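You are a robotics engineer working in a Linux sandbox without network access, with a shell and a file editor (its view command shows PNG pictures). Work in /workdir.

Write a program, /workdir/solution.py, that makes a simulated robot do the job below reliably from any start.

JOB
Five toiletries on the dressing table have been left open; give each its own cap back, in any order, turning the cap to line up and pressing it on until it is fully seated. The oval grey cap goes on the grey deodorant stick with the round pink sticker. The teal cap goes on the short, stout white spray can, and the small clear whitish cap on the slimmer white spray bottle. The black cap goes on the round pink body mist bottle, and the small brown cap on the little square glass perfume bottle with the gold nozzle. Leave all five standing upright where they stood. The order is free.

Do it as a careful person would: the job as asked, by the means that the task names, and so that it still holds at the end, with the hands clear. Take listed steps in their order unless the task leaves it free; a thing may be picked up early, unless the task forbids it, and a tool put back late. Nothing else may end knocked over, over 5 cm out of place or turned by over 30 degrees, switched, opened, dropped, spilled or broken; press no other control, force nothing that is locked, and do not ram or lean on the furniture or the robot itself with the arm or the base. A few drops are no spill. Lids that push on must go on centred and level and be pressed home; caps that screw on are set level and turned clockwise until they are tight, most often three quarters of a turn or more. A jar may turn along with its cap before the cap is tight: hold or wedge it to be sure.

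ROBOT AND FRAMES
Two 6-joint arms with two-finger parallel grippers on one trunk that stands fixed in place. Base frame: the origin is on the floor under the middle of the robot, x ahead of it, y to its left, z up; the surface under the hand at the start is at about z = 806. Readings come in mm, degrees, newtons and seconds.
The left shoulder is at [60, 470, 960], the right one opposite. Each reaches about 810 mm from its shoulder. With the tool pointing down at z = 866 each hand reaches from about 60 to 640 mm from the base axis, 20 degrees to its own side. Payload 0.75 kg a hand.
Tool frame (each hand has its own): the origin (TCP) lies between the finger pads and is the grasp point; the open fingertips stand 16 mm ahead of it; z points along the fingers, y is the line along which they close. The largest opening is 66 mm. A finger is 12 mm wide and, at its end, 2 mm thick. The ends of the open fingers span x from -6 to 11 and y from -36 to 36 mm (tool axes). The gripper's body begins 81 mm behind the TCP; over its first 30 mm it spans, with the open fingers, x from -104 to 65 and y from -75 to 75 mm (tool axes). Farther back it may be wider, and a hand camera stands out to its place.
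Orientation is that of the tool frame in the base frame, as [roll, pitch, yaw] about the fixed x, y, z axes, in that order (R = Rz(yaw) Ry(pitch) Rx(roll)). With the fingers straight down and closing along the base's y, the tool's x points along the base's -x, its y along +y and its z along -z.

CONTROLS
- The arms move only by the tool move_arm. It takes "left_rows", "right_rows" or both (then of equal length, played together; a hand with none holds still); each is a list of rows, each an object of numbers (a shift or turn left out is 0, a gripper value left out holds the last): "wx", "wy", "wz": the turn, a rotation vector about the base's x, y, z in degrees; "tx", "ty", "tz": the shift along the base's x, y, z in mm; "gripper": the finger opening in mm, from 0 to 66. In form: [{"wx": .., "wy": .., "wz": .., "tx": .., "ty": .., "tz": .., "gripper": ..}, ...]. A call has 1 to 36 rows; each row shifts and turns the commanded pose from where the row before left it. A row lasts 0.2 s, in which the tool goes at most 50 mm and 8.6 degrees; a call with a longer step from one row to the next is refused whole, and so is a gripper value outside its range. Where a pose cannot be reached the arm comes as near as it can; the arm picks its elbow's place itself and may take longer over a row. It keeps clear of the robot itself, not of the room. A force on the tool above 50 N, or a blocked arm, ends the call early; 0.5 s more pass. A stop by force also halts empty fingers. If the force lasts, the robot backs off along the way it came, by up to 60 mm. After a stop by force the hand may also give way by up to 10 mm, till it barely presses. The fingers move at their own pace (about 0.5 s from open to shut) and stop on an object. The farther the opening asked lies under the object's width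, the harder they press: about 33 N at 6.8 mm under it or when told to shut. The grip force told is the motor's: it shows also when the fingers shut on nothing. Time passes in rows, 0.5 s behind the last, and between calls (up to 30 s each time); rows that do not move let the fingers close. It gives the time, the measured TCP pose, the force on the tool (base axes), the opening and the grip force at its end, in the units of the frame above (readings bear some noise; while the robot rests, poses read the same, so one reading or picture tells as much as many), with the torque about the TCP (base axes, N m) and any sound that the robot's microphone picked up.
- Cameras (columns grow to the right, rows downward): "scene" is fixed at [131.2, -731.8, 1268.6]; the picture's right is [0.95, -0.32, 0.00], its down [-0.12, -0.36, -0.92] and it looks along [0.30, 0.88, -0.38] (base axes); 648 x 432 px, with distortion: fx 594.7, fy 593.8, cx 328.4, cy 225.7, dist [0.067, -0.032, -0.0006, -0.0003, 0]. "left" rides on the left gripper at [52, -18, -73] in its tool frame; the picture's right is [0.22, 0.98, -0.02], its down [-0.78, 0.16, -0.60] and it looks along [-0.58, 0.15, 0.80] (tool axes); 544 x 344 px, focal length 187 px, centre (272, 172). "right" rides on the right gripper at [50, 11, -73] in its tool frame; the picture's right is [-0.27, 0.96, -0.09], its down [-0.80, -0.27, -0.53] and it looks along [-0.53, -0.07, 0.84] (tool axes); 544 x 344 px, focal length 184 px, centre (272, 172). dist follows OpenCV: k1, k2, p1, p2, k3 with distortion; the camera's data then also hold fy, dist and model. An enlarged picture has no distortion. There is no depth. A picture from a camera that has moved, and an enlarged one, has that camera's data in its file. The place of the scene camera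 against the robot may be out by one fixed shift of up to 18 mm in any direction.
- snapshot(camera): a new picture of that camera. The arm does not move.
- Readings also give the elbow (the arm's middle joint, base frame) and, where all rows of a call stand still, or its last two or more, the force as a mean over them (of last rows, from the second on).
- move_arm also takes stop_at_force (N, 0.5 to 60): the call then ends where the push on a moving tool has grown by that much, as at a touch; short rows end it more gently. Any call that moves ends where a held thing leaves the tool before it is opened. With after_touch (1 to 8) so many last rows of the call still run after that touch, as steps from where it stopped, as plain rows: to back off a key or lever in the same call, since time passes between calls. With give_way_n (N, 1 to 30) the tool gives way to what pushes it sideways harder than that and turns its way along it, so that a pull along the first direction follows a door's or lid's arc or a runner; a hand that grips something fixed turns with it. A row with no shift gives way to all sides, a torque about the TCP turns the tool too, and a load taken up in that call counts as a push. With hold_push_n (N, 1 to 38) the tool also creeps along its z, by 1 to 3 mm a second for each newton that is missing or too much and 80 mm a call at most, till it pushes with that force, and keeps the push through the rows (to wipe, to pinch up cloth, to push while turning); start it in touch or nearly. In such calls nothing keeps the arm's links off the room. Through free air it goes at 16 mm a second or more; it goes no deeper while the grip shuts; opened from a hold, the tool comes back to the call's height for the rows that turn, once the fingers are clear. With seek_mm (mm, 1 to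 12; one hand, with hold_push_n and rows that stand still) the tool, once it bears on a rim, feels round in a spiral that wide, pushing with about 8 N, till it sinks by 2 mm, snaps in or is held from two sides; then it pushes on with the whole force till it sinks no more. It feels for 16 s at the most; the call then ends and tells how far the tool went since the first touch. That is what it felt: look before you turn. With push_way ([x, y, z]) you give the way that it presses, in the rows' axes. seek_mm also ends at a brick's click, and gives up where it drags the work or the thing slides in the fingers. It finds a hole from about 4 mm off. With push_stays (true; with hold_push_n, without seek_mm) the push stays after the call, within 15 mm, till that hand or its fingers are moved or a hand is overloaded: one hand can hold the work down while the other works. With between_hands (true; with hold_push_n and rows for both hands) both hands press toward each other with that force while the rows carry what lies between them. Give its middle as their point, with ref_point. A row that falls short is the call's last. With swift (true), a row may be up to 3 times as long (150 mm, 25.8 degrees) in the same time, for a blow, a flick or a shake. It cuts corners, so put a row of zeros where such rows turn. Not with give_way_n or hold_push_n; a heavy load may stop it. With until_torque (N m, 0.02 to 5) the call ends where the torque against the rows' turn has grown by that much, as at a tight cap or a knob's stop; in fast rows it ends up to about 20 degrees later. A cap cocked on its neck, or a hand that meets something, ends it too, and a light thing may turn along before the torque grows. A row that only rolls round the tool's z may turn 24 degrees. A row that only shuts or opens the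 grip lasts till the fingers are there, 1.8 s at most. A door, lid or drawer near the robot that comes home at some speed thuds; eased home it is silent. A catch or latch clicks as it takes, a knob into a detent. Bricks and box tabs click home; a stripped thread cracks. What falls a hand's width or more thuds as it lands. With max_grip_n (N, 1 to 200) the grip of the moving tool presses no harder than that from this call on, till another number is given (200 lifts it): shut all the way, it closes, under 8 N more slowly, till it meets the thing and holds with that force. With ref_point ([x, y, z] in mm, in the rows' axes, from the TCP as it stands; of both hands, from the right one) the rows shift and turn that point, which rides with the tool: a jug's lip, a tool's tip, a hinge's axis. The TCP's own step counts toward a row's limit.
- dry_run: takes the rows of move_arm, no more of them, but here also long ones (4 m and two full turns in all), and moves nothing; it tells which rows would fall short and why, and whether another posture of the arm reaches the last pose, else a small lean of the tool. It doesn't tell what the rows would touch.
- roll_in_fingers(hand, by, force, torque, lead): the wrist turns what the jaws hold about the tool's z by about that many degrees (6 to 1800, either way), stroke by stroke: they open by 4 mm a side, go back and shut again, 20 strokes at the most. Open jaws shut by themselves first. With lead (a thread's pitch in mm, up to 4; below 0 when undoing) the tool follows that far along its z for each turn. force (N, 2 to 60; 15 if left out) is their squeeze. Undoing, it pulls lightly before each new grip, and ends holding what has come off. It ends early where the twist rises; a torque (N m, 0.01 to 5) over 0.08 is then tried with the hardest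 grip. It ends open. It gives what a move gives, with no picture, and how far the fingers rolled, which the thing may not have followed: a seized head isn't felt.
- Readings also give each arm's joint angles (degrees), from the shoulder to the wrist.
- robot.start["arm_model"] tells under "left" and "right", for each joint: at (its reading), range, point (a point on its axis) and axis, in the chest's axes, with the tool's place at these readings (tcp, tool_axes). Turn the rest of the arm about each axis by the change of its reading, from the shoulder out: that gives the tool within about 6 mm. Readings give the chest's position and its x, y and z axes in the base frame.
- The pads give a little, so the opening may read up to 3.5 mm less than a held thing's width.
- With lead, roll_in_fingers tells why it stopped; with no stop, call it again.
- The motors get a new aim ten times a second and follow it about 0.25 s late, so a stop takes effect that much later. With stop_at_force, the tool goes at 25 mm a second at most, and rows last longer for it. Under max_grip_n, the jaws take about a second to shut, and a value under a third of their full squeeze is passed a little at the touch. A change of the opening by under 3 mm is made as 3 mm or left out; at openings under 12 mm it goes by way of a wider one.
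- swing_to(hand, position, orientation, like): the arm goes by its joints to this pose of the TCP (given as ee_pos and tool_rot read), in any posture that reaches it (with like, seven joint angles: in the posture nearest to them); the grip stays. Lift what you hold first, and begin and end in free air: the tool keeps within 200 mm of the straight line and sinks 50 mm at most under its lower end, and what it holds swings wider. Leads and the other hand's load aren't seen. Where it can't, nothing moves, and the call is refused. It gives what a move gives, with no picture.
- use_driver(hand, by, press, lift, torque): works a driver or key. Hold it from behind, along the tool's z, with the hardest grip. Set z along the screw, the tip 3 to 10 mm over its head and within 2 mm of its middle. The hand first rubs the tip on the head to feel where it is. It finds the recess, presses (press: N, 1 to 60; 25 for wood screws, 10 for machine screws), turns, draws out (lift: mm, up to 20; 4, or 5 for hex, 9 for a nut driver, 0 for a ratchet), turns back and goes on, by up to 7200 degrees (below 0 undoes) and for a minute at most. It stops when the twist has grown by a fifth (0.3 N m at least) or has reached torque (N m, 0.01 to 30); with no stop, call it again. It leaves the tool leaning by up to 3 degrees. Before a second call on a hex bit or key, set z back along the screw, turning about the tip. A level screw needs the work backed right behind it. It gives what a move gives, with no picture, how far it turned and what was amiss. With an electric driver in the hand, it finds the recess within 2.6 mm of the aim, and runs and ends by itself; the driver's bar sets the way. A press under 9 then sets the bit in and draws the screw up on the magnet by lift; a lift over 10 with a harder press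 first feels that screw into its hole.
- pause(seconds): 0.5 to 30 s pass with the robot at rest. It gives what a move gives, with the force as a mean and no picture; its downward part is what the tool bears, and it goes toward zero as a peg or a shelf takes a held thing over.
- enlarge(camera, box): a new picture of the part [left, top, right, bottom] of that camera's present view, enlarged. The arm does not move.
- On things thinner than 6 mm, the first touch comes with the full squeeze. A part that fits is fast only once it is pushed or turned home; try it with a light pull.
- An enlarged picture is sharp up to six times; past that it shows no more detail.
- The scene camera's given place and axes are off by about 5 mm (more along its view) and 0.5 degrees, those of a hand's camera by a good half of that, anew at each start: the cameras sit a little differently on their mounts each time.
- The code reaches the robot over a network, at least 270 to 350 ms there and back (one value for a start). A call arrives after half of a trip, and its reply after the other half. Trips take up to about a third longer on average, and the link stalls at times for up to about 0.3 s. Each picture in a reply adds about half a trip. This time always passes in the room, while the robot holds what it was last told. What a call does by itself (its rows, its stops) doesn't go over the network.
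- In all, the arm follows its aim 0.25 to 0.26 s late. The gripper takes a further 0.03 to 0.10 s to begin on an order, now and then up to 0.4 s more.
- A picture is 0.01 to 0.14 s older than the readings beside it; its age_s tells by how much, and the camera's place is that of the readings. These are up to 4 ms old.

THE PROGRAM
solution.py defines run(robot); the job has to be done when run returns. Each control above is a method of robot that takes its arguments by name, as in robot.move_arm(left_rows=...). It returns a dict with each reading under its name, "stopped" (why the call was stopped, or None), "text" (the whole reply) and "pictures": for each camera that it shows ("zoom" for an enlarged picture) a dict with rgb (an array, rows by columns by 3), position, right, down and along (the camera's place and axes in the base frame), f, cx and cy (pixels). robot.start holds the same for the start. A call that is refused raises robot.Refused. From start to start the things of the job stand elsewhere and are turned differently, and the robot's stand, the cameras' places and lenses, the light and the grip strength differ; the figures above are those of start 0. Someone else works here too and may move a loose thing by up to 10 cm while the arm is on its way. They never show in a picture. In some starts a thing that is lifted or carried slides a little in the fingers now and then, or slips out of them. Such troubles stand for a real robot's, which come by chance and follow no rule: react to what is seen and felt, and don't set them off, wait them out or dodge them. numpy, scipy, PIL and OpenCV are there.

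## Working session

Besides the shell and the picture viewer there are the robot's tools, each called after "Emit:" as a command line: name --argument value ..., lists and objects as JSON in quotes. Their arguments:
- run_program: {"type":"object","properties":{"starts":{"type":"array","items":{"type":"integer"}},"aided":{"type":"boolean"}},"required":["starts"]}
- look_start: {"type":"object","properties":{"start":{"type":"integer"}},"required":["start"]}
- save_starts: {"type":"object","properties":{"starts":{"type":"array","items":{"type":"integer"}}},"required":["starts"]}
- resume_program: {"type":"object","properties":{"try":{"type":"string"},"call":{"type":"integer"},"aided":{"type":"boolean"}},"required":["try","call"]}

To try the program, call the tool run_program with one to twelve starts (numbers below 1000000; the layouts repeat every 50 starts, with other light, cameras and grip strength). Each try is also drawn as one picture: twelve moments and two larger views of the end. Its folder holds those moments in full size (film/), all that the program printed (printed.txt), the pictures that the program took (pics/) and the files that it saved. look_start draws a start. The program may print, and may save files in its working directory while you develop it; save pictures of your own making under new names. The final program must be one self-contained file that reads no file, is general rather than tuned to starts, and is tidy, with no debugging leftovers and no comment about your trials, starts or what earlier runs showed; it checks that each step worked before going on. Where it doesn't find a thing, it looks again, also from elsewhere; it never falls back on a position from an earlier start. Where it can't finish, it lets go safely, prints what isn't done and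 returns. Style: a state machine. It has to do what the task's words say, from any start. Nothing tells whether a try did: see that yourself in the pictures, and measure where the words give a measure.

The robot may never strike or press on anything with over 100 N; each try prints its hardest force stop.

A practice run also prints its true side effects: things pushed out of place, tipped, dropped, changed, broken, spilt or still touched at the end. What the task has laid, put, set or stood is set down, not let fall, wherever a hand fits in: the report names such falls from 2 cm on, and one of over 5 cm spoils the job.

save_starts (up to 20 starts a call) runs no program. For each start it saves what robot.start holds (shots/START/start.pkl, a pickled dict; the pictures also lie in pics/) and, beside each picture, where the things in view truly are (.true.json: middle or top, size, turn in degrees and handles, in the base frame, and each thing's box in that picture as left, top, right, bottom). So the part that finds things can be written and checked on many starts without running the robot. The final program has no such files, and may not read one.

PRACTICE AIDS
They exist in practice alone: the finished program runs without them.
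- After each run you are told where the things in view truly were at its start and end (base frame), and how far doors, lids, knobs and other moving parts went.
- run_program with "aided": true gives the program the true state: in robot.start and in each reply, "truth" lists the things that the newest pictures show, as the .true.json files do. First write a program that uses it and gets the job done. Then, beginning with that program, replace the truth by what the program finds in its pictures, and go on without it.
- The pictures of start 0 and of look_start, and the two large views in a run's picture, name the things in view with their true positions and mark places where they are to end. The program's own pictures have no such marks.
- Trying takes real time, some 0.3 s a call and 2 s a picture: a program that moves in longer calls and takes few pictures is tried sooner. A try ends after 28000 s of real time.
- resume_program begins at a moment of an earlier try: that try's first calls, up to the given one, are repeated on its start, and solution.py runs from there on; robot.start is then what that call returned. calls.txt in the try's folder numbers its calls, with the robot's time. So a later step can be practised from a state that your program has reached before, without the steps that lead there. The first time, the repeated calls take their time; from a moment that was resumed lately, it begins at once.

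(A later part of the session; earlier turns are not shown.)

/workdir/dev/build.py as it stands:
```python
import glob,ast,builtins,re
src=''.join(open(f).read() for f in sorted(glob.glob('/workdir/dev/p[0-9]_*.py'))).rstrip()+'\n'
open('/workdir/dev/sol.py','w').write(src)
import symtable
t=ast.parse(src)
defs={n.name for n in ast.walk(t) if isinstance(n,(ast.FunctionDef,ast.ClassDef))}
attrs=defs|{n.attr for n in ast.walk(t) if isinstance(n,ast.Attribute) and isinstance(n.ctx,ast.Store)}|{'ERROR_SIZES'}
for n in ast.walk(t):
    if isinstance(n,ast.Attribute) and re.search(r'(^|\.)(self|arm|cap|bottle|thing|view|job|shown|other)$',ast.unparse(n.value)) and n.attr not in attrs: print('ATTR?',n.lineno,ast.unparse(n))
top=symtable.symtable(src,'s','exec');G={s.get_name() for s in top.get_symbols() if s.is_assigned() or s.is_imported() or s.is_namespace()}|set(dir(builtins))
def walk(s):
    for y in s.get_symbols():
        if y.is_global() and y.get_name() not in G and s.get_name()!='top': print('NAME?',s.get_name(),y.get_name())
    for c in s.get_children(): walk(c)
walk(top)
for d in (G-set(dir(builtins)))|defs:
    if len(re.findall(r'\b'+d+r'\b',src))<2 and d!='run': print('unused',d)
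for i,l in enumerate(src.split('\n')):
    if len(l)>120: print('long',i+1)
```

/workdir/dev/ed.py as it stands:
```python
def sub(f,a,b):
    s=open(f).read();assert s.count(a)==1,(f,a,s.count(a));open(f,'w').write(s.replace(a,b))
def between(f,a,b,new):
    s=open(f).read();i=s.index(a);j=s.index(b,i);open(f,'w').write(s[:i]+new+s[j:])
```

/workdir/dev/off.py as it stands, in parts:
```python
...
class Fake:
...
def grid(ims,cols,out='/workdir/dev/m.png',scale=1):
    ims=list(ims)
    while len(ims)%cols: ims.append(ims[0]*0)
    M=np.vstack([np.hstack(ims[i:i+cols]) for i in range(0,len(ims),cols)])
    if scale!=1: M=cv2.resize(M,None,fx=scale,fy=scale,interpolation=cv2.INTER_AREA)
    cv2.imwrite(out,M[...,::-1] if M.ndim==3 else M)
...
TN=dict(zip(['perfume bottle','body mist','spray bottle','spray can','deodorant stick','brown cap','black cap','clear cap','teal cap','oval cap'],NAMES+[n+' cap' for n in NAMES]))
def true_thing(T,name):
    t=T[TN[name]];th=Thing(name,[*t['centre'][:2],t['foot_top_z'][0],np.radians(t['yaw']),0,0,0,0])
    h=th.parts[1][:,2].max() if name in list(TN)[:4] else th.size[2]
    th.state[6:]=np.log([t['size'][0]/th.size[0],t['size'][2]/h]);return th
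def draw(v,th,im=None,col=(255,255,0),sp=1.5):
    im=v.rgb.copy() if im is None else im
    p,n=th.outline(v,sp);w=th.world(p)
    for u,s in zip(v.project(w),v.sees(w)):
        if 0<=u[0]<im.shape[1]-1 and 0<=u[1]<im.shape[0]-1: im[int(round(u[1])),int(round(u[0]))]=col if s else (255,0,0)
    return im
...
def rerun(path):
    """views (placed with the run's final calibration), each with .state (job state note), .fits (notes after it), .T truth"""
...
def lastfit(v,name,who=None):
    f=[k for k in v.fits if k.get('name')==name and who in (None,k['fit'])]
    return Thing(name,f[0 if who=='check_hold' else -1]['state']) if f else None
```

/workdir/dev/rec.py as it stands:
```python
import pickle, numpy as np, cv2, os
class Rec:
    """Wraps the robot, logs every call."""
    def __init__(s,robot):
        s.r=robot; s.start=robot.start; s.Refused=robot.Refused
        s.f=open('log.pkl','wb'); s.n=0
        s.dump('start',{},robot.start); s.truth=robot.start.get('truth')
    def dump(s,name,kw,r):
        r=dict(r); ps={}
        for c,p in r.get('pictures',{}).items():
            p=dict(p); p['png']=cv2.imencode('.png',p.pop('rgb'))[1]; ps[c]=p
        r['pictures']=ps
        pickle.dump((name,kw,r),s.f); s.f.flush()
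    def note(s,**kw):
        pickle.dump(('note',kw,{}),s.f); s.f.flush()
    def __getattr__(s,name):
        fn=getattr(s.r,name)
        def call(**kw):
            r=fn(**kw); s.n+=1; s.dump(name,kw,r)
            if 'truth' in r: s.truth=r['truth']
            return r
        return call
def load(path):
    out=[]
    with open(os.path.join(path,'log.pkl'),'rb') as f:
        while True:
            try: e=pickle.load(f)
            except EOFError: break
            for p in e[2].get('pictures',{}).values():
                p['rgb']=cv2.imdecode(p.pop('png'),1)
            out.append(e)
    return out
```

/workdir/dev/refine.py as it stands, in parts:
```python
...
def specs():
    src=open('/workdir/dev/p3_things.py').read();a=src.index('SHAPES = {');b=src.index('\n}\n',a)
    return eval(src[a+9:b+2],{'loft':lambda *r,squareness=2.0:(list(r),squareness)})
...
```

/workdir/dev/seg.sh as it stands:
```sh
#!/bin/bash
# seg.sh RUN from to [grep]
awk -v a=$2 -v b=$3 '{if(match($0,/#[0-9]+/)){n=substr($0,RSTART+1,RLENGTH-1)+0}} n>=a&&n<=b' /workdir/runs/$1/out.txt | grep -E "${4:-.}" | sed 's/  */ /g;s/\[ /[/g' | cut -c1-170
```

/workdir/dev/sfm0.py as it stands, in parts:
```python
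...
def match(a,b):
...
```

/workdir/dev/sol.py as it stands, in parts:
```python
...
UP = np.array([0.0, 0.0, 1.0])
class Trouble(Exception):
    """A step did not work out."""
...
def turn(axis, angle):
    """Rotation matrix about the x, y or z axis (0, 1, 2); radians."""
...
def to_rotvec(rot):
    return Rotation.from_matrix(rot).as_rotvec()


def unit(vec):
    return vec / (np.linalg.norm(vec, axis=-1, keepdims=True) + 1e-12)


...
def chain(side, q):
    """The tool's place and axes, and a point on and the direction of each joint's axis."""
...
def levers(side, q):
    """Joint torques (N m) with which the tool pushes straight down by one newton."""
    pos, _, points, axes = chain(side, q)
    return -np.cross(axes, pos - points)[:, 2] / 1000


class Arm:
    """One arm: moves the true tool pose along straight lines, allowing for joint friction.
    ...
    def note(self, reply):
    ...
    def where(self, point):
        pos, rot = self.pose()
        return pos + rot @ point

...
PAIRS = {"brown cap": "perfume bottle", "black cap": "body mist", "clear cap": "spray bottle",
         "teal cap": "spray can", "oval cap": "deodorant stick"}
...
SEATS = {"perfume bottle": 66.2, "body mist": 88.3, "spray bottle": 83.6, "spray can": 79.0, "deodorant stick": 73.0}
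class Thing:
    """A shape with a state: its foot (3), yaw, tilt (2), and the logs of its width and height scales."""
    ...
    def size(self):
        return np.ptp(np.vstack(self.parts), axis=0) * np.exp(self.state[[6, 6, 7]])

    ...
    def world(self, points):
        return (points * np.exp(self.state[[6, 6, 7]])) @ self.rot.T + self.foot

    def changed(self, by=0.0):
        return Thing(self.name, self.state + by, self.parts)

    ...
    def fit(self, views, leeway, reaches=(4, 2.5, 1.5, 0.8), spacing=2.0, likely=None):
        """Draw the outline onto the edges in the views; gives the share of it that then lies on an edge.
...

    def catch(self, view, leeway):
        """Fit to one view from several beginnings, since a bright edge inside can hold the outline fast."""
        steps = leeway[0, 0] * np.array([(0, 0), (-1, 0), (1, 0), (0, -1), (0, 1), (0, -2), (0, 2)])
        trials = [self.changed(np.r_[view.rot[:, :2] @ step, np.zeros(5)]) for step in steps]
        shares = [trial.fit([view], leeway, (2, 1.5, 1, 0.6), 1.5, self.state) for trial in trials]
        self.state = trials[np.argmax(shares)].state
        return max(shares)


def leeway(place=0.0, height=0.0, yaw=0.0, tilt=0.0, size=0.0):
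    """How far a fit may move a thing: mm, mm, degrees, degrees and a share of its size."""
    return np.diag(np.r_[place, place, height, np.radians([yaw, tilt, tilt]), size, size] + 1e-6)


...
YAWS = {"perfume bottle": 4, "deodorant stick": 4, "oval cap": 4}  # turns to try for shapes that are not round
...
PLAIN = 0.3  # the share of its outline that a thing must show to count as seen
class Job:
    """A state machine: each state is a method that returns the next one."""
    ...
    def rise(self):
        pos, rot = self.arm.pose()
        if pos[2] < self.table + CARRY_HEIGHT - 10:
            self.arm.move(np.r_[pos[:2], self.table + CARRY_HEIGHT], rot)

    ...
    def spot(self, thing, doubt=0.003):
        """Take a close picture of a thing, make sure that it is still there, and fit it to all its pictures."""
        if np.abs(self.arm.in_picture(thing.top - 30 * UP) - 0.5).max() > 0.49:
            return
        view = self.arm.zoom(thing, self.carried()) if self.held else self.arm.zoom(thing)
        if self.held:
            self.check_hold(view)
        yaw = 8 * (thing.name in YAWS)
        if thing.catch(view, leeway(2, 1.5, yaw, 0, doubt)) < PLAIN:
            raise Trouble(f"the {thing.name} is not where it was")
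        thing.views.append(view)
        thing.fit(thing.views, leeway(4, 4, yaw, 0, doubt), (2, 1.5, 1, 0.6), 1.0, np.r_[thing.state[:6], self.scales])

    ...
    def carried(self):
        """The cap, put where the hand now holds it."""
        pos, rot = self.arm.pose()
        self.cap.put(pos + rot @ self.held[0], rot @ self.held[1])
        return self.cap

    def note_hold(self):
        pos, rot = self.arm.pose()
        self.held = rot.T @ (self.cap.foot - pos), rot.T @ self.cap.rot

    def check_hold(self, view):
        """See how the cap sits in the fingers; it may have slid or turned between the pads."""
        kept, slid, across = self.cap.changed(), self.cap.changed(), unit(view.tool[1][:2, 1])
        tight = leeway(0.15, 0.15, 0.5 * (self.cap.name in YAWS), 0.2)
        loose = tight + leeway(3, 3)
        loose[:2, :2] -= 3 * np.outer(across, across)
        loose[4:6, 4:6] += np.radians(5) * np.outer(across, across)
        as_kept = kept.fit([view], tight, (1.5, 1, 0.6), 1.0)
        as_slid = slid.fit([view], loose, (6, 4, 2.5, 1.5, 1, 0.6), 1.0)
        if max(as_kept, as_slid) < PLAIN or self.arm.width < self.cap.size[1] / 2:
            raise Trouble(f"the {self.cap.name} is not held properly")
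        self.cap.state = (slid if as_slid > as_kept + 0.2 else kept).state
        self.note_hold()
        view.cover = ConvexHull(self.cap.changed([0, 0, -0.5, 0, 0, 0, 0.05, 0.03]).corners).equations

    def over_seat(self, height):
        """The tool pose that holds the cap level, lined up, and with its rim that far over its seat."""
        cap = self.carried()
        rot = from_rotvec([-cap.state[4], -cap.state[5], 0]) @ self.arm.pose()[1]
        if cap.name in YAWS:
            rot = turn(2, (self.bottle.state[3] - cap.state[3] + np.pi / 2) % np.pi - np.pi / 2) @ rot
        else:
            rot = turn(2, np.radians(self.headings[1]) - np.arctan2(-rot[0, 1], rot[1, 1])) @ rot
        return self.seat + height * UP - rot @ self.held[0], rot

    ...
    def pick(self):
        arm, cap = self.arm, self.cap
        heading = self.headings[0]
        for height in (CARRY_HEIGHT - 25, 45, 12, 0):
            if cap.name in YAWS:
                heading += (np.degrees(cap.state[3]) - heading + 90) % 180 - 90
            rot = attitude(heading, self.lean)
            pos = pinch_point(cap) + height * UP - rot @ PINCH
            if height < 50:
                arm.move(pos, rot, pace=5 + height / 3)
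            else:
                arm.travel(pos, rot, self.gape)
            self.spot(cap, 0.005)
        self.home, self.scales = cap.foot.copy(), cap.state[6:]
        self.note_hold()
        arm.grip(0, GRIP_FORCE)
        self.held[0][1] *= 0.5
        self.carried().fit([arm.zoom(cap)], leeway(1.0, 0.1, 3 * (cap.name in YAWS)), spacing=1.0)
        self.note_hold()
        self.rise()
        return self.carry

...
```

View /workdir/dev/m.png

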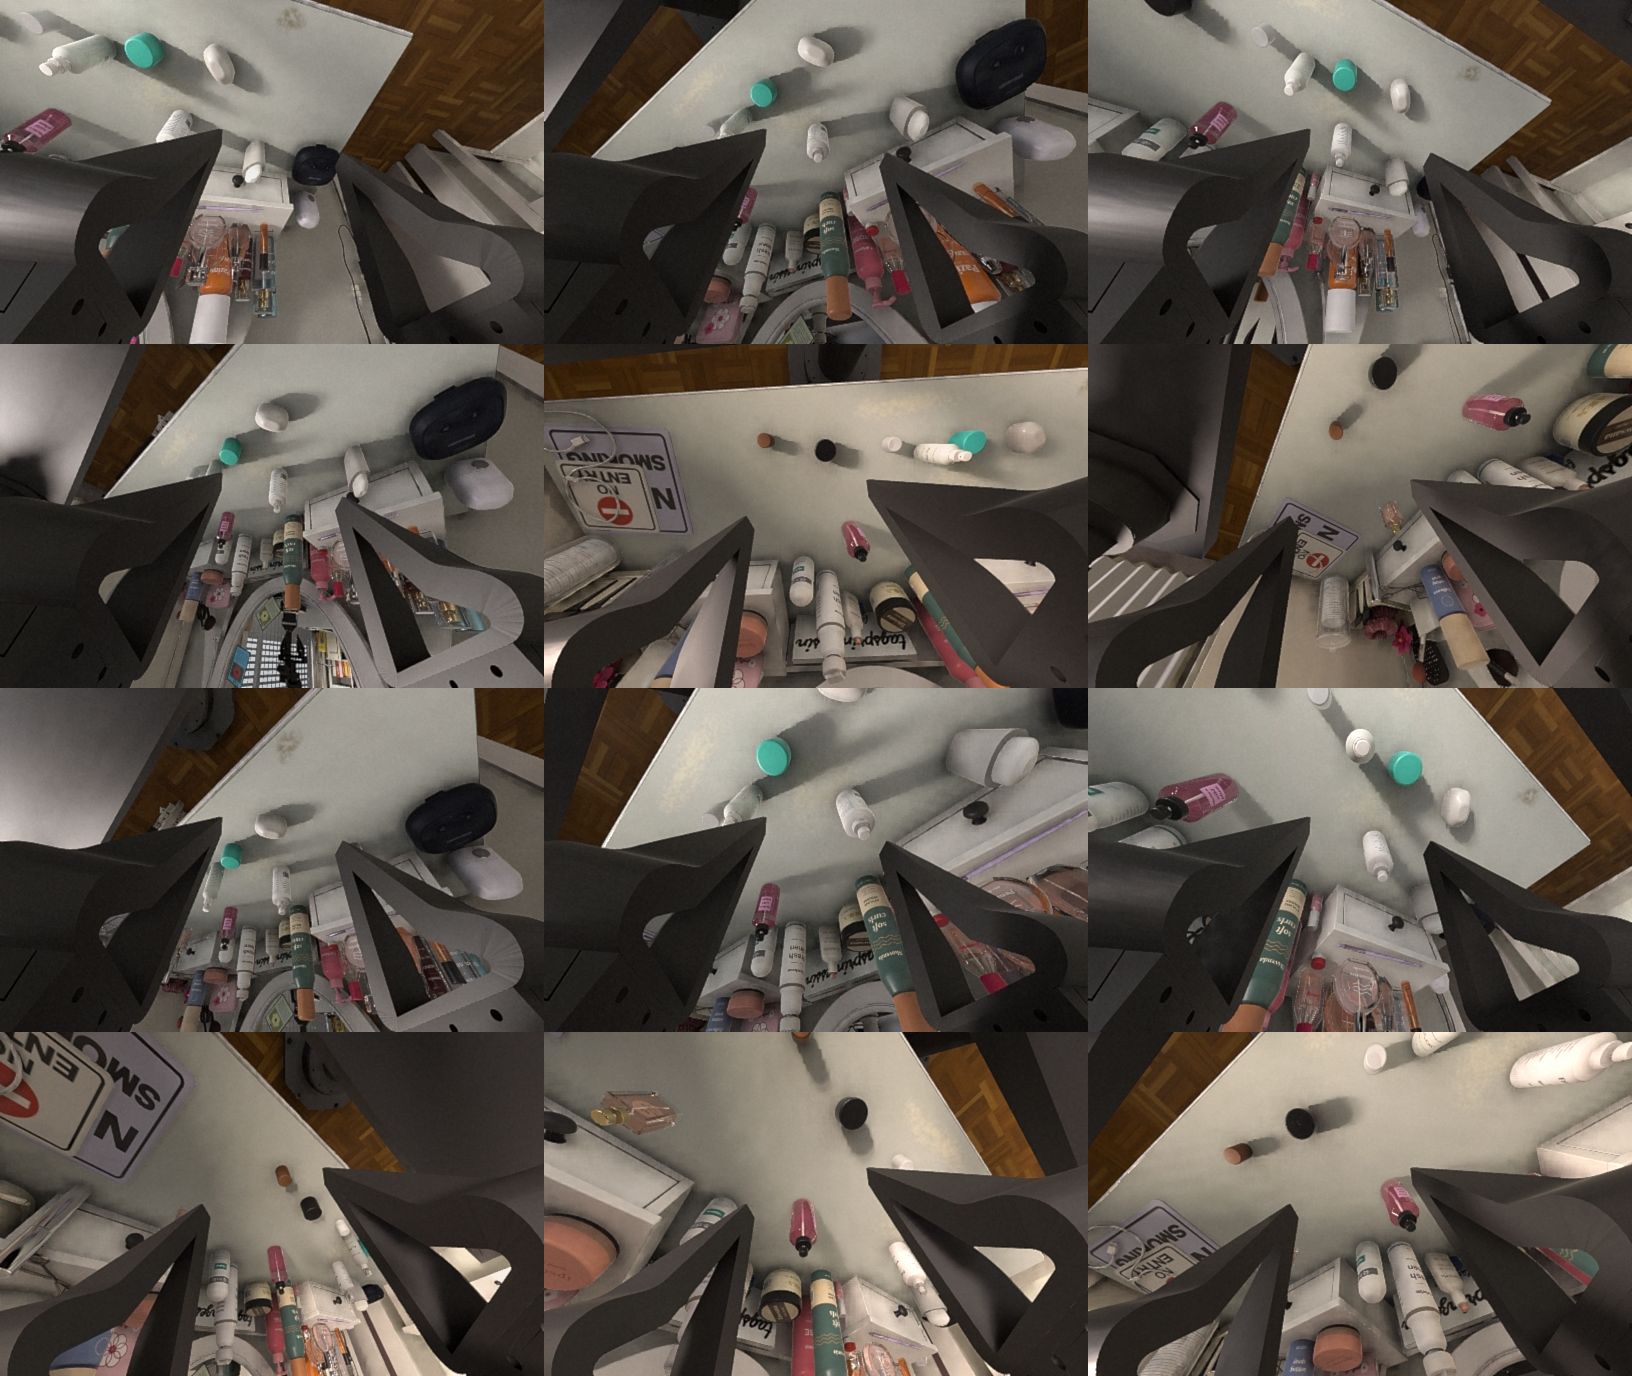

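```bash
cd /workdir/dev; cat >> off.py <<'E'
def plot(x,y,c,xl,yl,S=(330,300)):
    im=np.full((S[1],S[0],3),255,np.uint8);f=lambda a,b:(int((a-xl[0])/(xl[1]-xl[0])*S[0]),int((yl[1]-b)/(yl[1]-yl[0])*S[1]))
    for b in range(int(yl[0]),int(yl[1])+1): cv2.line(im,f(xl[0],b),f(xl[1],b),(220,)*3 if b else (0,)*3);cv2.putText(im,str(b),f(xl[0],b),0,.35,(0,0,0))
    for a,b,k in zip(x,y,c): cv2.circle(im,f(a,b),2,[(0,0,255),(255,0,0),(0,160,0)][k],-1)
    im[:,-1]=0;im[-1]=0;return im
E
cat > t18.py <<'E'
from off import *
ims=[[],[]]
for k,s in enumerate((0,2,5,8)):
    L=[e for e in load(f'/workdir/runs/021_start{s}') if e[0]!='note']
    if s==2: print([ (i,t['name'],t['centre'],t.get('foot_top_z'),t.get('tilt')) for i,e in enumerate(L) if i>314 for t in e[2].get('truth',[]) if 'shampoo can cap' in t['name']][:5], L[339][2].get('heard'))
    for side in ('right',):
        a=Arm(Fake(L[0][2]),side);D=[]
        for n,kw,r in L[1:]:
            if n=='move_arm' and side+'_rows' in kw:
                q0=a.q;a.note(r);p,R,P,A=chain(side,a.q);tau=-(np.cross(A,p-P)@a.force/1000+A@r[side+'_moment'])
                D.append(np.r_[tau[1:3],levers(side,a.q)[1:3],np.degrees(a.q-q0)[1:3],len(kw[side+'_rows'])])
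        D=np.array(D)
        for j in (0,1): ims[j].append(plot(D[:,2+j],D[:,j],np.where(D[:,6]>3,0,np.where(abs(D[:,4+j])>.1,1,2)),(.15,.75),(-5,8)))
grid(ims[0]+ims[1],4)
E
python3 t18.py
```

```text
[(315, 'dry shampoo can cap', [554.0, 12.0, 891.0], [873.0, 909.0], 0), (316, 'dry shampoo can cap', [554.0, 12.0, 890.0], [872.0, 909.0], 0), (317, 'dry shampoo can cap', [554.0, 12.0, 890.0], [872.0, 909.0], 0), (318, 'dry shampoo can cap', [554.0, 12.0, 890.0], [872.0, 909.0], 0), (319, 'dry shampoo can cap', [554.0, 12.0, 890.0], [872.0, 909.0], 0)] None
```

View /workdir/dev/m.png

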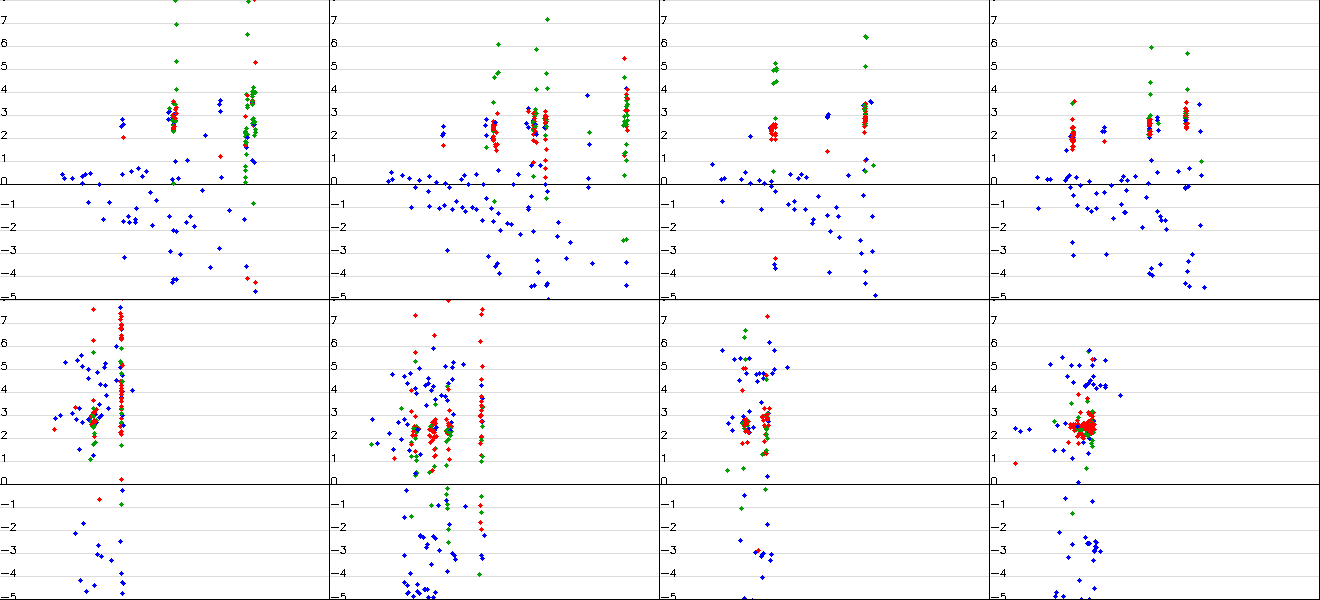

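```bash
cd /workdir/dev; cat > tr.py <<'E'
"""tr.py RUN substring from to: changes in the truth"""
import sys;from rec import load
L=[e for e in load('/workdir/runs/'+sys.argv[1]) if e[0]!='note'];last={}
for i,e in enumerate(L):
    if int(sys.argv[3])<=i<=int(sys.argv[4]):
        for t in e[2].get('truth',[]):
            if sys.argv[2] in t['name']:
                v=[t.get(k) for k in ('centre','foot_top_z','tilt','yaw','at','slid') if k in t]
                if last.get(t['name'])!=v: print(i,t['name'],*v)
                last[t['name']]=v
E
python3 tr.py 021_start2 shampoo 310 414
```

```text
310 dry shampoo can [556.0, 12.0, 835.0] [791.0, 879.0] 0 13.0
310 dry shampoo can cap [555.0, 13.0, 902.0] [884.0, 920.0] 0 -40.0
310 dry shampoo can spray button [556.0, 12.0, 888.0]
311 dry shampoo can cap [555.0, 13.0, 899.0] [881.0, 917.0] 0 -40.0
312 dry shampoo can cap [555.0, 13.0, 898.0] [880.0, 916.0] 0 -40.0
313 dry shampoo can cap [555.0, 13.0, 895.0] [877.0, 913.0] 0 -40.0
314 dry shampoo can cap [554.0, 12.0, 891.0] [873.0, 909.0] 0 -40.0
316 dry shampoo can cap [554.0, 12.0, 890.0] [872.0, 909.0] 0 -40.0
328 dry shampoo can cap [554.0, 12.0, 890.0] [872.0, 908.0] 0 -40.0
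329 dry shampoo can cap [554.0, 12.0, 890.0] [871.0, 909.0] 1 -40.0
330 dry shampoo can cap [554.0, 12.0, 890.0] [871.0, 909.0] 2 -40.0
331 dry shampoo can cap [554.0, 13.0, 890.0] [871.0, 908.0] 2 -40.0
332 dry shampoo can [557.0, 12.0, 835.0] [791.0, 879.0] 0 13.0
332 dry shampoo can cap [553.0, 15.0, 888.0] [868.0, 907.0] 5 -40.0
332 dry shampoo can spray button [557.0, 12.0, 888.0]
333 dry shampoo can [556.0, 12.0, 835.0] [791.0, 879.0] 0 13.0
333 dry shampoo can cap [553.0, 15.0, 887.0] [868.0, 907.0] 6 -40.0
333 dry shampoo can spray button [556.0, 12.0, 888.0]
334 dry shampoo can cap [553.0, 15.0, 887.0] [867.0, 907.0] 6 -39.0
335 dry shampoo can cap [553.0, 16.0, 887.0] [867.0, 907.0] 6 -39.0
338 dry shampoo can [557.0, 12.0, 835.0] [791.0, 879.0] 0 13.0
338 dry shampoo can cap [553.0, 16.0, 887.0] [867.0, 907.0] 7 -39.0
338 dry shampoo can spray button [557.0, 12.0, 888.0]
339 dry shampoo can cap [553.0, 16.0, 888.0] [867.0, 908.0] 6 -39.0
340 dry shampoo can cap [553.0, 17.0, 888.0] [867.0, 908.0] 7 -39.0
```

```bash
cd /workdir/dev; cat > nud.py <<'E'
"""lateral errors (radial/tangential), heights and shoulder load in nudges per state"""
from off import *
import re
for p in sorted(glob.glob(f'/workdir/runs/{sys.argv[1]}*')):
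    L=[e for e in load(p) if e[0]!='note'];rows=[];head=''
    def flush():
        if rows and re.search(sys.argv[2],head):
            print(p[-7:],head)
            for k,n in enumerate(('z','rad','tan','load')):
                if k!=2: print('   ',n.ljust(4),' '.join(f'{r[k]:4.1f}' for r in rows))
    for l in open(p+'/out.txt'):
        m=re.match(r'#(\d+) ([A-Z_]+) cpu\d+ ?(.*)',l)
        if m:
            flush();rows=[];w=m[3].split()
            if w: a=Arm(Fake(L[0][2]),w[2]);head=f'#{m[1]} {m[2]} {w[0]} lean{w[3]}'
        m=re.match(r' +#(\d+) nudge e\[(.*?)\]',l)
        if m:
            r=L[int(m[1])][2];a.note(r);e=np.array(m[2].split(),float)@turn(2,a.q[0]);t,R,P,A=chain(a.side,a.q);tau=-(np.cross(A,t-P)@a.force/1000+A@r[a.side+'_moment'])
            if not rows: head+=f' q2={np.degrees(a.q[2]):.0f}'
            rows.append((e[2],e[0],e[1],tau[1]/levers(a.side,a.q)[1]))
E
python3 nud.py 021 'SET_ON (teal|black)|PRESS (teal|brown)'
```

```text
_start0 #125 PRESS brown lean10 q2=91
    z    21.0 18.7 16.4 14.4 13.0 10.5  9.8  9.5
    rad  -1.3 -0.7  0.2  0.5  0.7 -0.3 -0.1  1.2
    load  7.0  6.0  6.1  6.6  7.1  5.8  7.4  8.8
_start0 #175 SET_ON black lean20 q2=59
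    z    28.8 25.9 24.6 21.8 19.7 19.5 17.9 16.9 17.5
    rad   0.3 -0.1  0.0 -0.3 -1.4 -0.4 -0.2 -0.0  1.1
    load  2.2  3.5  3.1  3.9  0.5  3.8  3.7  0.2  3.1
_start0 #303 SET_ON teal lean15 q2=84
    z    25.9 24.3 20.7 19.5 17.0 15.5 13.2 10.5  8.3  7.2  4.1  2.7  1.0 -0.4
    rad   0.5  0.4 -1.1 -0.3 -0.1 -0.7 -0.1  0.1 -0.7 -0.2  0.1  0.4  1.0  0.9
    load  5.5  5.5  5.5  4.9  5.7  5.8  4.4  4.9  4.7  6.0  5.7  4.8  5.1  6.8
_start0 #320 PRESS teal lean15 q2=79
    z    19.3 18.0 16.5 12.4 11.2 11.1 11.0
    rad  -2.2 -1.7 -1.6 -1.4 -0.5  0.3  1.5
    load  4.1  4.7  5.5  3.5  4.0  6.1  9.3
_start2 #124 PRESS brown lean10 q2=96
    z    19.9 18.5 16.8 13.7 11.6 10.2  9.7  9.7
    rad  -3.0 -2.3 -1.3 -0.9 -0.1  1.0  1.8  2.4
    load  3.9  3.6  5.0  3.2  3.8  6.8 10.6 10.6
_start2 #173 SET_ON black lean15 q2=80
    z    27.5 24.1 21.9 19.9 17.9 16.6 14.5 11.5  9.7  7.5  6.5  4.1  1.9 -0.1
    rad  -0.1 -0.2  0.0 -0.5 -0.7  0.4  1.1 -0.2  0.3  0.4  0.8 -0.4 -0.3 -0.6
    load  5.2  3.7  5.3  4.5  1.9  5.1  6.0  5.2  4.6  4.9  5.5  5.1  5.1  4.9
_start2 #301 SET_ON teal lean40 q2=49
    z    25.6 24.3 21.5 19.6 17.3 16.9 14.3 11.2 11.0  8.0  7.3  4.1  0.1
    rad  -1.1 -0.2  0.3 -0.2 -0.3  0.2  0.5  0.3  0.6  0.3  0.3  0.1 -0.9
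    load  2.5  3.6  3.4  5.3  3.8  4.3  4.7  6.0  5.3  4.0  5.0  5.4  1.5
_start2 #317 PRESS teal lean40 q2=50
    z    18.9 19.2 17.7 18.2 14.8 15.0 15.7
    rad  -2.5 -1.7 -2.5 -1.9 -1.7 -1.1  0.3
    load  3.8  4.0 -3.5  0.6  1.9  2.0  4.7
_start5 #118 PRESS brown lean15 q2=123
    z    21.1 19.3 16.8 14.6 12.4 10.4  8.4  7.4  6.9  6.8
    rad  -0.4 -0.8  0.2 -0.4 -0.4 -0.3 -0.2  0.4  2.1  2.7
    load  7.2  5.9  6.9  5.5  7.2  6.1  7.2  8.0 12.3 13.7
_start5 #171 SET_ON black lean15 q2=82
    z    26.8 24.4 21.5 20.6 17.5 16.2 15.1 12.2 10.8  8.4  6.6  4.6  2.5  0.6
    rad   0.1 -0.6 -0.3  0.4  0.2  0.2  0.5  0.1  0.2  0.1  0.5  0.2 -0.3  0.3
    load  6.7  5.3  2.0  5.0  5.5  4.9  5.4  6.7  5.3  6.1  6.1  5.9  6.5  6.0
_start5 #305 SET_ON teal lean15 q2=96
    z    25.1 22.7 21.1 18.5 16.5 14.1 12.4 10.3  7.8  5.7  3.3  1.6  0.4
    rad  -0.2  0.9  0.6  0.8 -0.1 -0.9 -0.1 -0.2 -1.0 -0.3  0.6 -0.2 -0.4
    load  7.2  5.0  6.8  6.8  5.9  6.0  5.6  6.7  6.5  6.6  7.2  6.3  6.9
_start5 #321 PRESS teal lean15 q2=96
    z    22.9 21.8 20.0 17.5 16.3 13.9 11.2  9.8  9.6  8.9
    rad  -0.1 -0.6 -1.0 -0.7 -0.1  0.5 -0.2  0.5  1.1  2.1
    load  6.2  5.6  5.6  5.4  6.0  5.6  6.4  7.1  8.5 11.9
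_start8 #122 PRESS brown lean30 q2=139
    z    18.4 16.9 14.0 12.2 10.4 10.2  9.5
    rad  -0.7 -0.2 -0.1 -0.1 -0.4  0.8  1.3
    load  6.6  6.9  6.3  5.0  8.2  9.4 11.6
_start8 #169 SET_ON black lean15 q2=101
    z    25.7 23.4 21.9 20.2 17.7 16.3 14.2 11.1  9.4  7.2  5.5  3.6  1.2 -0.6
    rad  -0.5 -0.7 -0.1  0.4  0.1  0.9  0.0 -0.7 -0.3  0.5 -0.1  0.1  0.0  0.3
    load  6.0  5.3  6.5  5.7  6.2  6.1  6.2  4.9  5.4  6.2  5.9  6.2  6.0  5.8
_start8 #303 SET_ON teal lean15 q2=58
    z    24.7 21.8 20.6 19.5 18.0 18.2 16.4 12.7  8.2  8.3  5.3  5.2  2.7  1.2 -0.0
    rad  -2.2 -1.6 -0.7  0.0  1.0  1.9  2.1  1.1 -0.3  0.4 -0.6  0.4  0.3  0.1 -0.1
    load -0.6 -1.8 -0.5  1.5  1.6  5.8  6.2  6.3  6.6  5.3  3.5  5.8  5.4  5.7  6.1
_start8 #321 PRESS teal lean15 q2=57
    z    21.8 21.4 21.3 17.4 16.2 15.7 12.4 12.0 10.4 10.3 10.2
    rad  -0.9 -0.3  0.5 -0.6 -0.3  0.2 -0.4  0.0  0.0  0.4  0.4
    load  2.6  3.4  2.8  2.4  2.7  2.3  3.1  2.3  5.2  6.2  6.2
```

```bash
cd /workdir/dev; cat > show.py <<'E'
"""show.py run:call ... : the picture with the run's fits"""
from off import *
C={};ims=[]
for a in sys.argv[1:]:
    p,n=a.split(':');V=C.get(p) or C.setdefault(p,rerun(p));v=[v for v in V if v.i<=int(n)][-1];im=v.rgb.copy()
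    for name in {f.get('name') for f in v.fits}-{None}:
        im=draw(v,lastfit(v,name,'check_hold') or lastfit(v,name),im,(255,255,0) if name in PAIRS else (0,255,255),1.5)
    ims.append(cv2.resize(im,(544,344)))
grid(ims,min(3,len(ims)))
E
python3 show.py 021_start5:108 021_start0:240 021_start2:240 021_start0:228 021_start2:109 021_start8:305
```

```text
(no output)
```

View /workdir/dev/m.png

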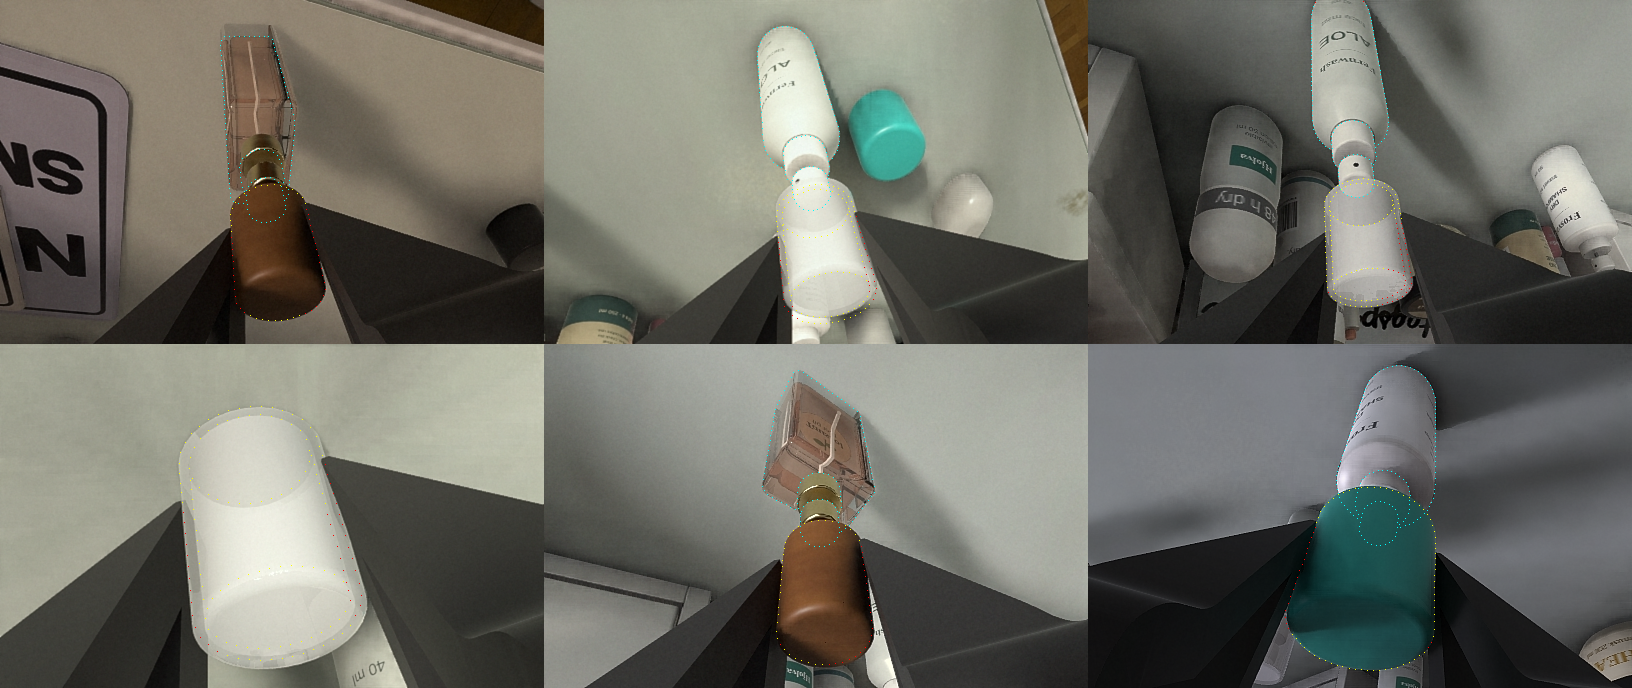

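```bash
cd /workdir/dev; python3 - <<'E'
from ed import *
f='p6_job.py'
between(f,'    def check_hold(','    def over_seat(','''    def check_hold(self, view, fresh=False):
        """See how the cap sits in the fingers: a fresh grip shifts it a little, and later it may slide or turn."""
        kept, slid, across = self.cap.changed(), self.cap.changed(), unit(view.tool[1][:2, 1])
        oval = self.cap.name in YAWS
        tight = leeway(1.0, 0.15, 3 * oval, 0.5) if fresh else leeway(0.15, 0.15, 0.5 * oval, 0.2)
        loose = tight + leeway(3, 3)
        loose[:2, :2] -= 3 * np.outer(across, across)
        loose[4:6, 4:6] += np.radians(5) * np.outer(across, across)
        as_kept = kept.fit([view], tight, (3, 1.5, 1, 0.6) if fresh else (1.5, 1, 0.6), 1.0)
        as_slid = slid.fit([view], loose, (6, 4, 2.5, 1.5, 1, 0.6), 1.0)
        if max(as_kept, as_slid) < PLAIN or self.arm.width < self.cap.size[1] / 2:
            raise Trouble(f"the {self.cap.name} is not held properly")
        self.cap.state = (slid if as_slid > as_kept + 0.07 else kept).state
        self.note_hold()
        view.cover = ConvexHull(self.cap.changed([0, 0, -0.5, 0, 0, 0, 0.05, 0.03]).corners).equations

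''')
between(f,'        self.carried().fit([arm.zoom(cap)]','        self.rise()','''        self.check_hold(arm.zoom(self.carried()), fresh=True)
''')
between('p3_things.py','        self.state = trials[np.argmax','\n\ndef leeway','''        best = np.argmax(shares) if max(shares) > shares[0] + margin else 0
        self.state = trials[best].state
        return shares[best]
''')
sub('p3_things.py','def catch(self, view, leeway):','def catch(self, view, leeway, margin):')
sub(f,'thing.catch(view, leeway(2, 1.5, yaw, 0, doubt))','thing.catch(view, leeway(2, 1.5, yaw, 0, doubt), 0.03 * len(thing.views))')
E
python3 build.py
cat > chain.py <<'E'
"""re-run the estimation chain on logged views; errors of cap-in-hand minus bottle against dithered truth"""
from off import *
import sol
def extract(p):
    f=p+'/inst.pkl'
    if os.path.exists(f): return pickle.load(open(f,'rb'))
    V=rerun(p);L=[e for e in load(p) if e[0]!='note'];out=[];cur=None
    for v in V:
        s=v.st['state']
        if s=='measure' and (cur is None or cur['st'] is not v.st): cur=dict(st=v.st,views=[],run=p[14:],c=v.st['cap']);out.append(cur)
        if s in('measure','pick','carry') and v.kind=='enlarge' and any('name' in k for k in v.fits): cur['views'].append(v)
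    out=[o for o in out if sum(v.st['state']=='carry' for v in o['views'])>=4]
    for o in out:
        W=[v for v in o['views'] if v.st['state']=='carry'];a=W[0].arm;o['poses']=[]
        for i in range(W[2].i,W[-1].i+3):
            r=L[i][2];t=[t for t in r.get('truth',[]) if t['name']==TN[o['c']]]
            if L[i][0]=='move_arm' and t: a.note(r);o['poses'].append((*a.pose(),np.array(t[0]['centre'])))
    pickle.dump(out,open(f,'wb'));return out
class FA:
    def __init__(s,v): s.v=v;s.width=v.width
    def zoom(s,*a): return s.v
    def pose(s): return s.v.tool
    def in_picture(s,p): return np.array([.5,.5])
def chain1(o):
    j=Job.__new__(Job);c=o['c'];b=PAIRS[c];j.cap,j.bottle=(Thing(n,o['st']['things'][n]) for n in (c,b));j.held=None;j.scales=j.bottle.state[6:];ph=0;o['log']=[]
    for v in o['views']:
        j.arm=FA(v);s=v.st['state'];f=[k for k in v.fits if 'name' in k];v.cover=None
        if s=='measure' and f[0]['name']==b: j.spot(j.bottle,.03)
        elif s=='carry': j.spot(j.bottle)
        elif f[0]['fit']=='spot':
            if not ph: j.scales=j.cap.state[6:]=j.bottle.state[6:];ph=1
            j.spot(j.cap,.005);last=v
        else:
            j.scales=j.cap.state[6:];j.arm=FA(last);j.note_hold();h0=j.held[0].copy();j.held[0][1]*=.5;j.arm=FA(v);j.carried();j.check_hold(v,True);h1=j.held[0].copy();dp=v.tool[0]-last.tool[0]
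    R=turn(2,np.arctan2(-v.tool[1][0,1],v.tool[1][1,1]));tb=true_thing(v.T,b)
    ec=np.mean([p+r@(j.held[0]+j.held[1][:,2]*j.cap.size[2]/2)-t for p,r,t in o['poses']],0);eb=j.seat-tb.world(UP*SEATS[b])
    M=R.T@v.tool[1]
    return np.r_[(ec-eb)@R,M@(h1-h0),M@(j.held[0]-h1)],j
def evaluate(I,verbose=False,tag=''):
    E=[]
    for o in I:
        try: e,j=chain1(o)
        except Trouble as t: print(o['run'],t);e=np.full(9,np.nan)
        E.append(e)
        if verbose: print(o['run'],o['c'][:5],'rel',e[:3],'grip',e[3:6],'later',e[6:])
    E=np.array(E);n=np.array([o['c'] for o in I])
    print(tag,'mean',np.nanmean(E[:,:3],0),'sd',np.nanstd(E[:,:3],0),'max',np.nanmax(np.hypot(E[:,0],E[:,1])).round(2),*[f'{c[:3]} {np.nanmean(E[n==c,0]):.1f}/{np.nanmean(E[n==c,2]):.1f}' for c in PAIRS])
def insts(*pre): return [o for a in pre for p in sorted(glob.glob(f'/workdir/runs/{a}*')) for o in extract(p)]
if __name__=='__main__': evaluate(sorted(insts(*sys.argv[1:]),key=lambda o:o['c']),True)
E
time python3 chain.py 021
```

```text
021_start0 black rel [0.07 0.29 1.06] grip [0.56 0.28 0.69] later [-0.18 -0.14 -0.18]
021_start2 black rel [ 0.92 -0.08 -0.64] grip [ 1.37 -1.11  0.11] later [-0.19 -0.08  0.21]
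021_start5 black rel [ 0.31 -0.5  -1.16] grip [-0.93 -0.19 -0.6 ] later [-2.71 -0.26 -0.33]
021_start8 black rel [0.24 0.5  0.32] grip [-0.35 -0.7   0.04] later [-0.81 -0.02  0.64]
021_start0 brown rel [-0.7   0.08  1.84] grip [0.77 0.78 2.04] later [ 0.08 -0.04 -4.16]
021_start2 brown rel [-0.54  0.73 -0.06] grip [ 0.68 -0.11  1.92] later [-0.02  0.   -0.03]
021_start5 brown rel [-0.62  0.44 -1.08] grip [ 1.44 -1.21  1.22] later [ 0.02 -0.04 -0.01]
021_start8 brown rel [ 0.61 -0.58 -0.24] grip [-0.07 -1.04  1.6 ] later [-0.02  0.02 -0.01]
021_start0 clear rel [-1.21  0.12  3.61] grip [-1.94 -0.59  4.75] later [-0.22  0.05 -2.56]
021_start2 clear rel [ 0.43  0.1  -0.28] grip [ 0.6  -1.07  1.19] later [ 0.01  0.01 -0.01]
021_start5 clear rel [-0.34 -0.12 -0.51] grip [-1.31 -0.38 -0.02] later [ 0.04 -0.03 -0.02]
021_start8 clear rel [ 0.32 -0.35 -0.21] grip [0.57 0.06 0.08] later [-0.01  0.04  0.02]
021_start0 oval  rel [-0.44  0.07  0.8 ] grip [-0.21  0.21  1.8 ] later [-0.01 -0.04 -0.02]
021_start2 oval  rel [-0.36  0.38  1.61] grip [-0.64  0.74  1.8 ] later [ 0.02  0.01 -0.  ]
021_start5 oval  rel [-1.15 -0.26  1.24] grip [-0.   -0.47  0.02] later [ 0.05 -0.02  0.1 ]
021_start8 oval  rel [ 0.05 -0.26  0.99] grip [-0.97 -3.06  0.03] later [-0.03 -0.01  0.03]
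021_start0 teal  rel [ 0.25  1.02 -0.31] grip [ 0.31 -2.1   0.09] later [ 0.63  0.05 -0.87]
021_start5 teal  rel [ 0.13  0.81 -1.33] grip [1.2  0.47 1.13] later [-0.04  0.1   0.02]
021_start8 teal  rel [ 1.95  0.15 -0.67] grip [ 2.1  -1.41  1.7 ] later [-0.1   0.12  0.03]
 mean [-0.    0.13  0.26] sd [0.72 0.43 1.21] max 1.95 bro -0.3/0.1 bla 0.4/-0.1 cle -0.2/0.7 tea 0.8/-0.8 ova -0.5/1.2
real	0m30.064s
user	0m28.811s
sys	0m0.896s
```

```bash
cd /workdir/dev; ./seg.sh 021_start0 93 110 'pick|check_hold|CARRY'; ./seg.sh 021_start0 224 240 'pick|check_hold|CARRY'; python3 tr.py 021_start0 'face mist cap' 224 232;  python3 - <<'E'
from chain import *
for o in sorted(insts('021'),key=lambda o:o['c']):
    W=[v for v in o['views'] if v.st['state']=='pick'];a,b=W[-2:];R=turn(2,np.arctan2(-b.tool[1][0,1],b.tool[1][1,1]));n=TN[o['c']]
    print(o['run'][4:],o['c'][:5],'tool',(b.tool[0]-a.tool[0])@R,'rot',np.degrees(to_rotvec(b.tool[1]@a.tool[1].T))@R,'cap',np.subtract(b.T[n]['centre'],a.T[n]['centre'])@R,b.T[n]['tilt'],b.width,b.T[n]['size'][1])
E
```

```text
 #95 pick brown cap n1 0.59 d[1.54 1. 0.03] ang[-0.1 -0. -0. ] sc[7.22 4.22]
#96 CARRY cpu46 brown cap right 10 [45.23 22.45] [44.82 -2.08 107.59 0.2 63.09 0.03] [4.54 -0.9 24.62] 21.8
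 #98 check_hold brown cap n1 0.36 d[-0.02 -0.01 -0.02] ang[-22.77 -0.5 -0.05] sc[7.22 4.22]
 #98 check_hold brown cap n1 0.83 d[-0.62 -0.17 -2.57] ang[-22.77 -0.89 0.84] sc[7.22 4.22]
 #100 check_hold brown cap n1 0.71 d[-0.13 0.1 -0.11] ang[-22.83 -0.3 0.28] sc[7.22 4.22]
 #100 check_hold brown cap n1 0.82 d[0.09 0.14 -1.01] ang[-22.83 -0.66 1.22] sc[7.22 4.22]
 #102 check_hold brown cap n1 0.81 d[0.02 0.09 0.04] ang[-22.85 -0.25 0.1 ] sc[7.22 4.22]
 #102 check_hold brown cap n1 0.82 d[0.12 0.12 0.04] ang[-22.85 -0.25 0.11] sc[7.22 4.22]
 #107 check_hold brown cap n1 0.84 d[0. 0.04 -0.01] ang[-22.87 -0.26 0.09] sc[7.22 4.22]
 #107 check_hold brown cap n1 0.85 d[0.25 0.13 -0.16] ang[-22.87 -0.05 -0.42] sc[7.22 4.22]
 #227 pick clear cap n1 0.51 d[2.1 1.37 0.03] ang[0.39 -0.14 -0.24] sc[5.2 0.06]
#228 CARRY cpu51 clear cap right 20 [58.89 60.26] [59.19 26.68 69.55 -0.86 62.67 0.29] [6.71 -0.72 26.07] 21.1
 #230 check_hold clear cap n1 0.34 d[0.01 0.03 0.02] ang[1.38 0.33 0.21] sc[5.2 0.06]
 #230 check_hold clear cap n1 0.54 d[-1.02 -1.61 2.37] ang[1.38 -3.4 2.36] sc[5.2 0.06]
 #232 check_hold clear cap n1 0.37 d[-0.01 -0.02 0.02] ang[1.69 -0.29 0.07] sc[5.2 0.06]
 #232 check_hold clear cap n1 0.44 d[-2.72 -4.85 3.1 ] ang[1.69 -1.55 0.77] sc[5.2 0.06]
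 #234 check_hold clear cap n1 0.35 d[0.03 -0.03 0.01] ang[1.3 -0.06 0.03] sc[5.2 0.06]
 #234 check_hold clear cap n1 0.42 d[-2.15 -3.86 2.1 ] ang[1.3 -1.72 1.01] sc[5.2 0.06]
 #240 check_hold clear cap n1 0.38 d[0.03 0. 0.05] ang[1.28 -0.13 0.07] sc[5.2 0.06]
 #240 check_hold clear cap n1 0.48 d[-0.32 -0.65 -1.67] ang[1.28 -3.31 1.98] sc[5.2 0.06]
224 small face mist cap [347.0, -1.0, 821.0] [806.0, 837.0] 0 -56.0
226 small face mist cap [348.0, -2.0, 821.0] [806.0, 837.0] 0 -53.0
228 small face mist cap [350.0, 5.0, 971.0] [956.0, 987.0] 1 -52.0
229 small face mist cap [363.0, 56.0, 978.0] [963.0, 994.0] 0 -52.0
231 small face mist cap [364.0, 56.0, 962.0] [946.0, 977.0] 0 -52.0
start0 black tool [ 0.67 -1.12 -0.85] rot [-0.06 -0.29 -0.19] cap [ 0.93 -0.37  0.  ] 0 33.8 35.0
start2 black tool [ 0.49  1.78 -0.8 ] rot [-0.05 -0.33  0.16] cap [1.81 0.86 0.  ] 0 32.6 36.0
start5 black tool [1.94 0.43 0.29] rot [ 0.14 -0.46  0.22] cap [1.11 0.87 0.  ] 0 32.8 35.0
start8 black tool [ 0.95 -1.08 -0.75] rot [-0.1  -0.21 -0.17] cap [-0.28 -1.98  0.  ] 0 32.4 36.0
start0 brown tool [-0.57 -1.19 -1.55] rot [-0.02  0.06 -0.11] cap [-0.71 -0.71  1.  ] 1 21.8 22.0
start2 brown tool [-0.07 -1.14 -1.93] rot [-0.14  0.24 -0.11] cap [-0.22 -0.98  0.  ] 0 20.2 21.0
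start5 brown tool [-0.74 -0.16 -1.43] rot [-0.06  0.22 -0.3 ] cap [ 0.38 -1.36  0.  ] 0 19.8 22.0
start8 brown tool [ 0.81 -0.45 -1.57] rot [ 0.03  0.05 -0.12] cap [-0.37 -1.37  0.  ] 0 21.1 22.0
start0 clear tool [-0.3   0.07 -1.81] rot [-0.28 -0.03  0.47] cap [-0.35 -1.37  0.  ] 0 21.1 23.0
start2 clear tool [ 0.04  0.38 -1.07] rot [-0.1  -0.    0.43] cap [ 0.05 -1.    0.  ] 0 22.2 24.0
start5 clear tool [ 1.21 -0.11  0.47] rot [-0.18 -0.37  0.29] cap [ 0.8  -0.61  0.  ] 0 21.6 23.0
start8 clear tool [-0.72  0.72 -0.24] rot [-0.05 -0.13  0.11] cap [-0.68  1.24  1.  ] 1 22.1 24.0
start0 oval  tool [ 0.39  0.93 -1.98] rot [-0.05 -0.14 -0.1 ] cap [-0.81  0.58  0.  ] 0 29.9 30.0
start2 oval  tool [ 0.91  0.74 -1.99] rot [ 0.06 -0.49  0.14] cap [0.18 0.98 0.  ] 0 28.6 29.0
start5 oval  tool [-0.    0.01  0.  ] rot [0.   0.   0.01] cap [ 0.71 -0.7   0.  ] 0 29.5 30.0
start8 oval  tool [0.87 1.52 0.51] rot [ 0.46 -0.19  0.2 ] cap [ 0.23 -1.99  0.  ] 0 29.2 30.0
start0 teal  tool [ 0.64  0.42 -0.18] rot [ 0.27 -0.28 -0.33] cap [ 0.1  -2.23  0.  ] 0 34.6 36.0
start5 teal  tool [-0.58  0.31 -1.24] rot [ 0.17 -0.09  0.12] cap [0.29 0.96 0.  ] 0 32.4 34.0
start8 teal  tool [-1.1   1.97 -2.01] rot [0.35 0.07 0.04] cap [-0.12  0.99  0.  ] 0 34.6 36.0
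```

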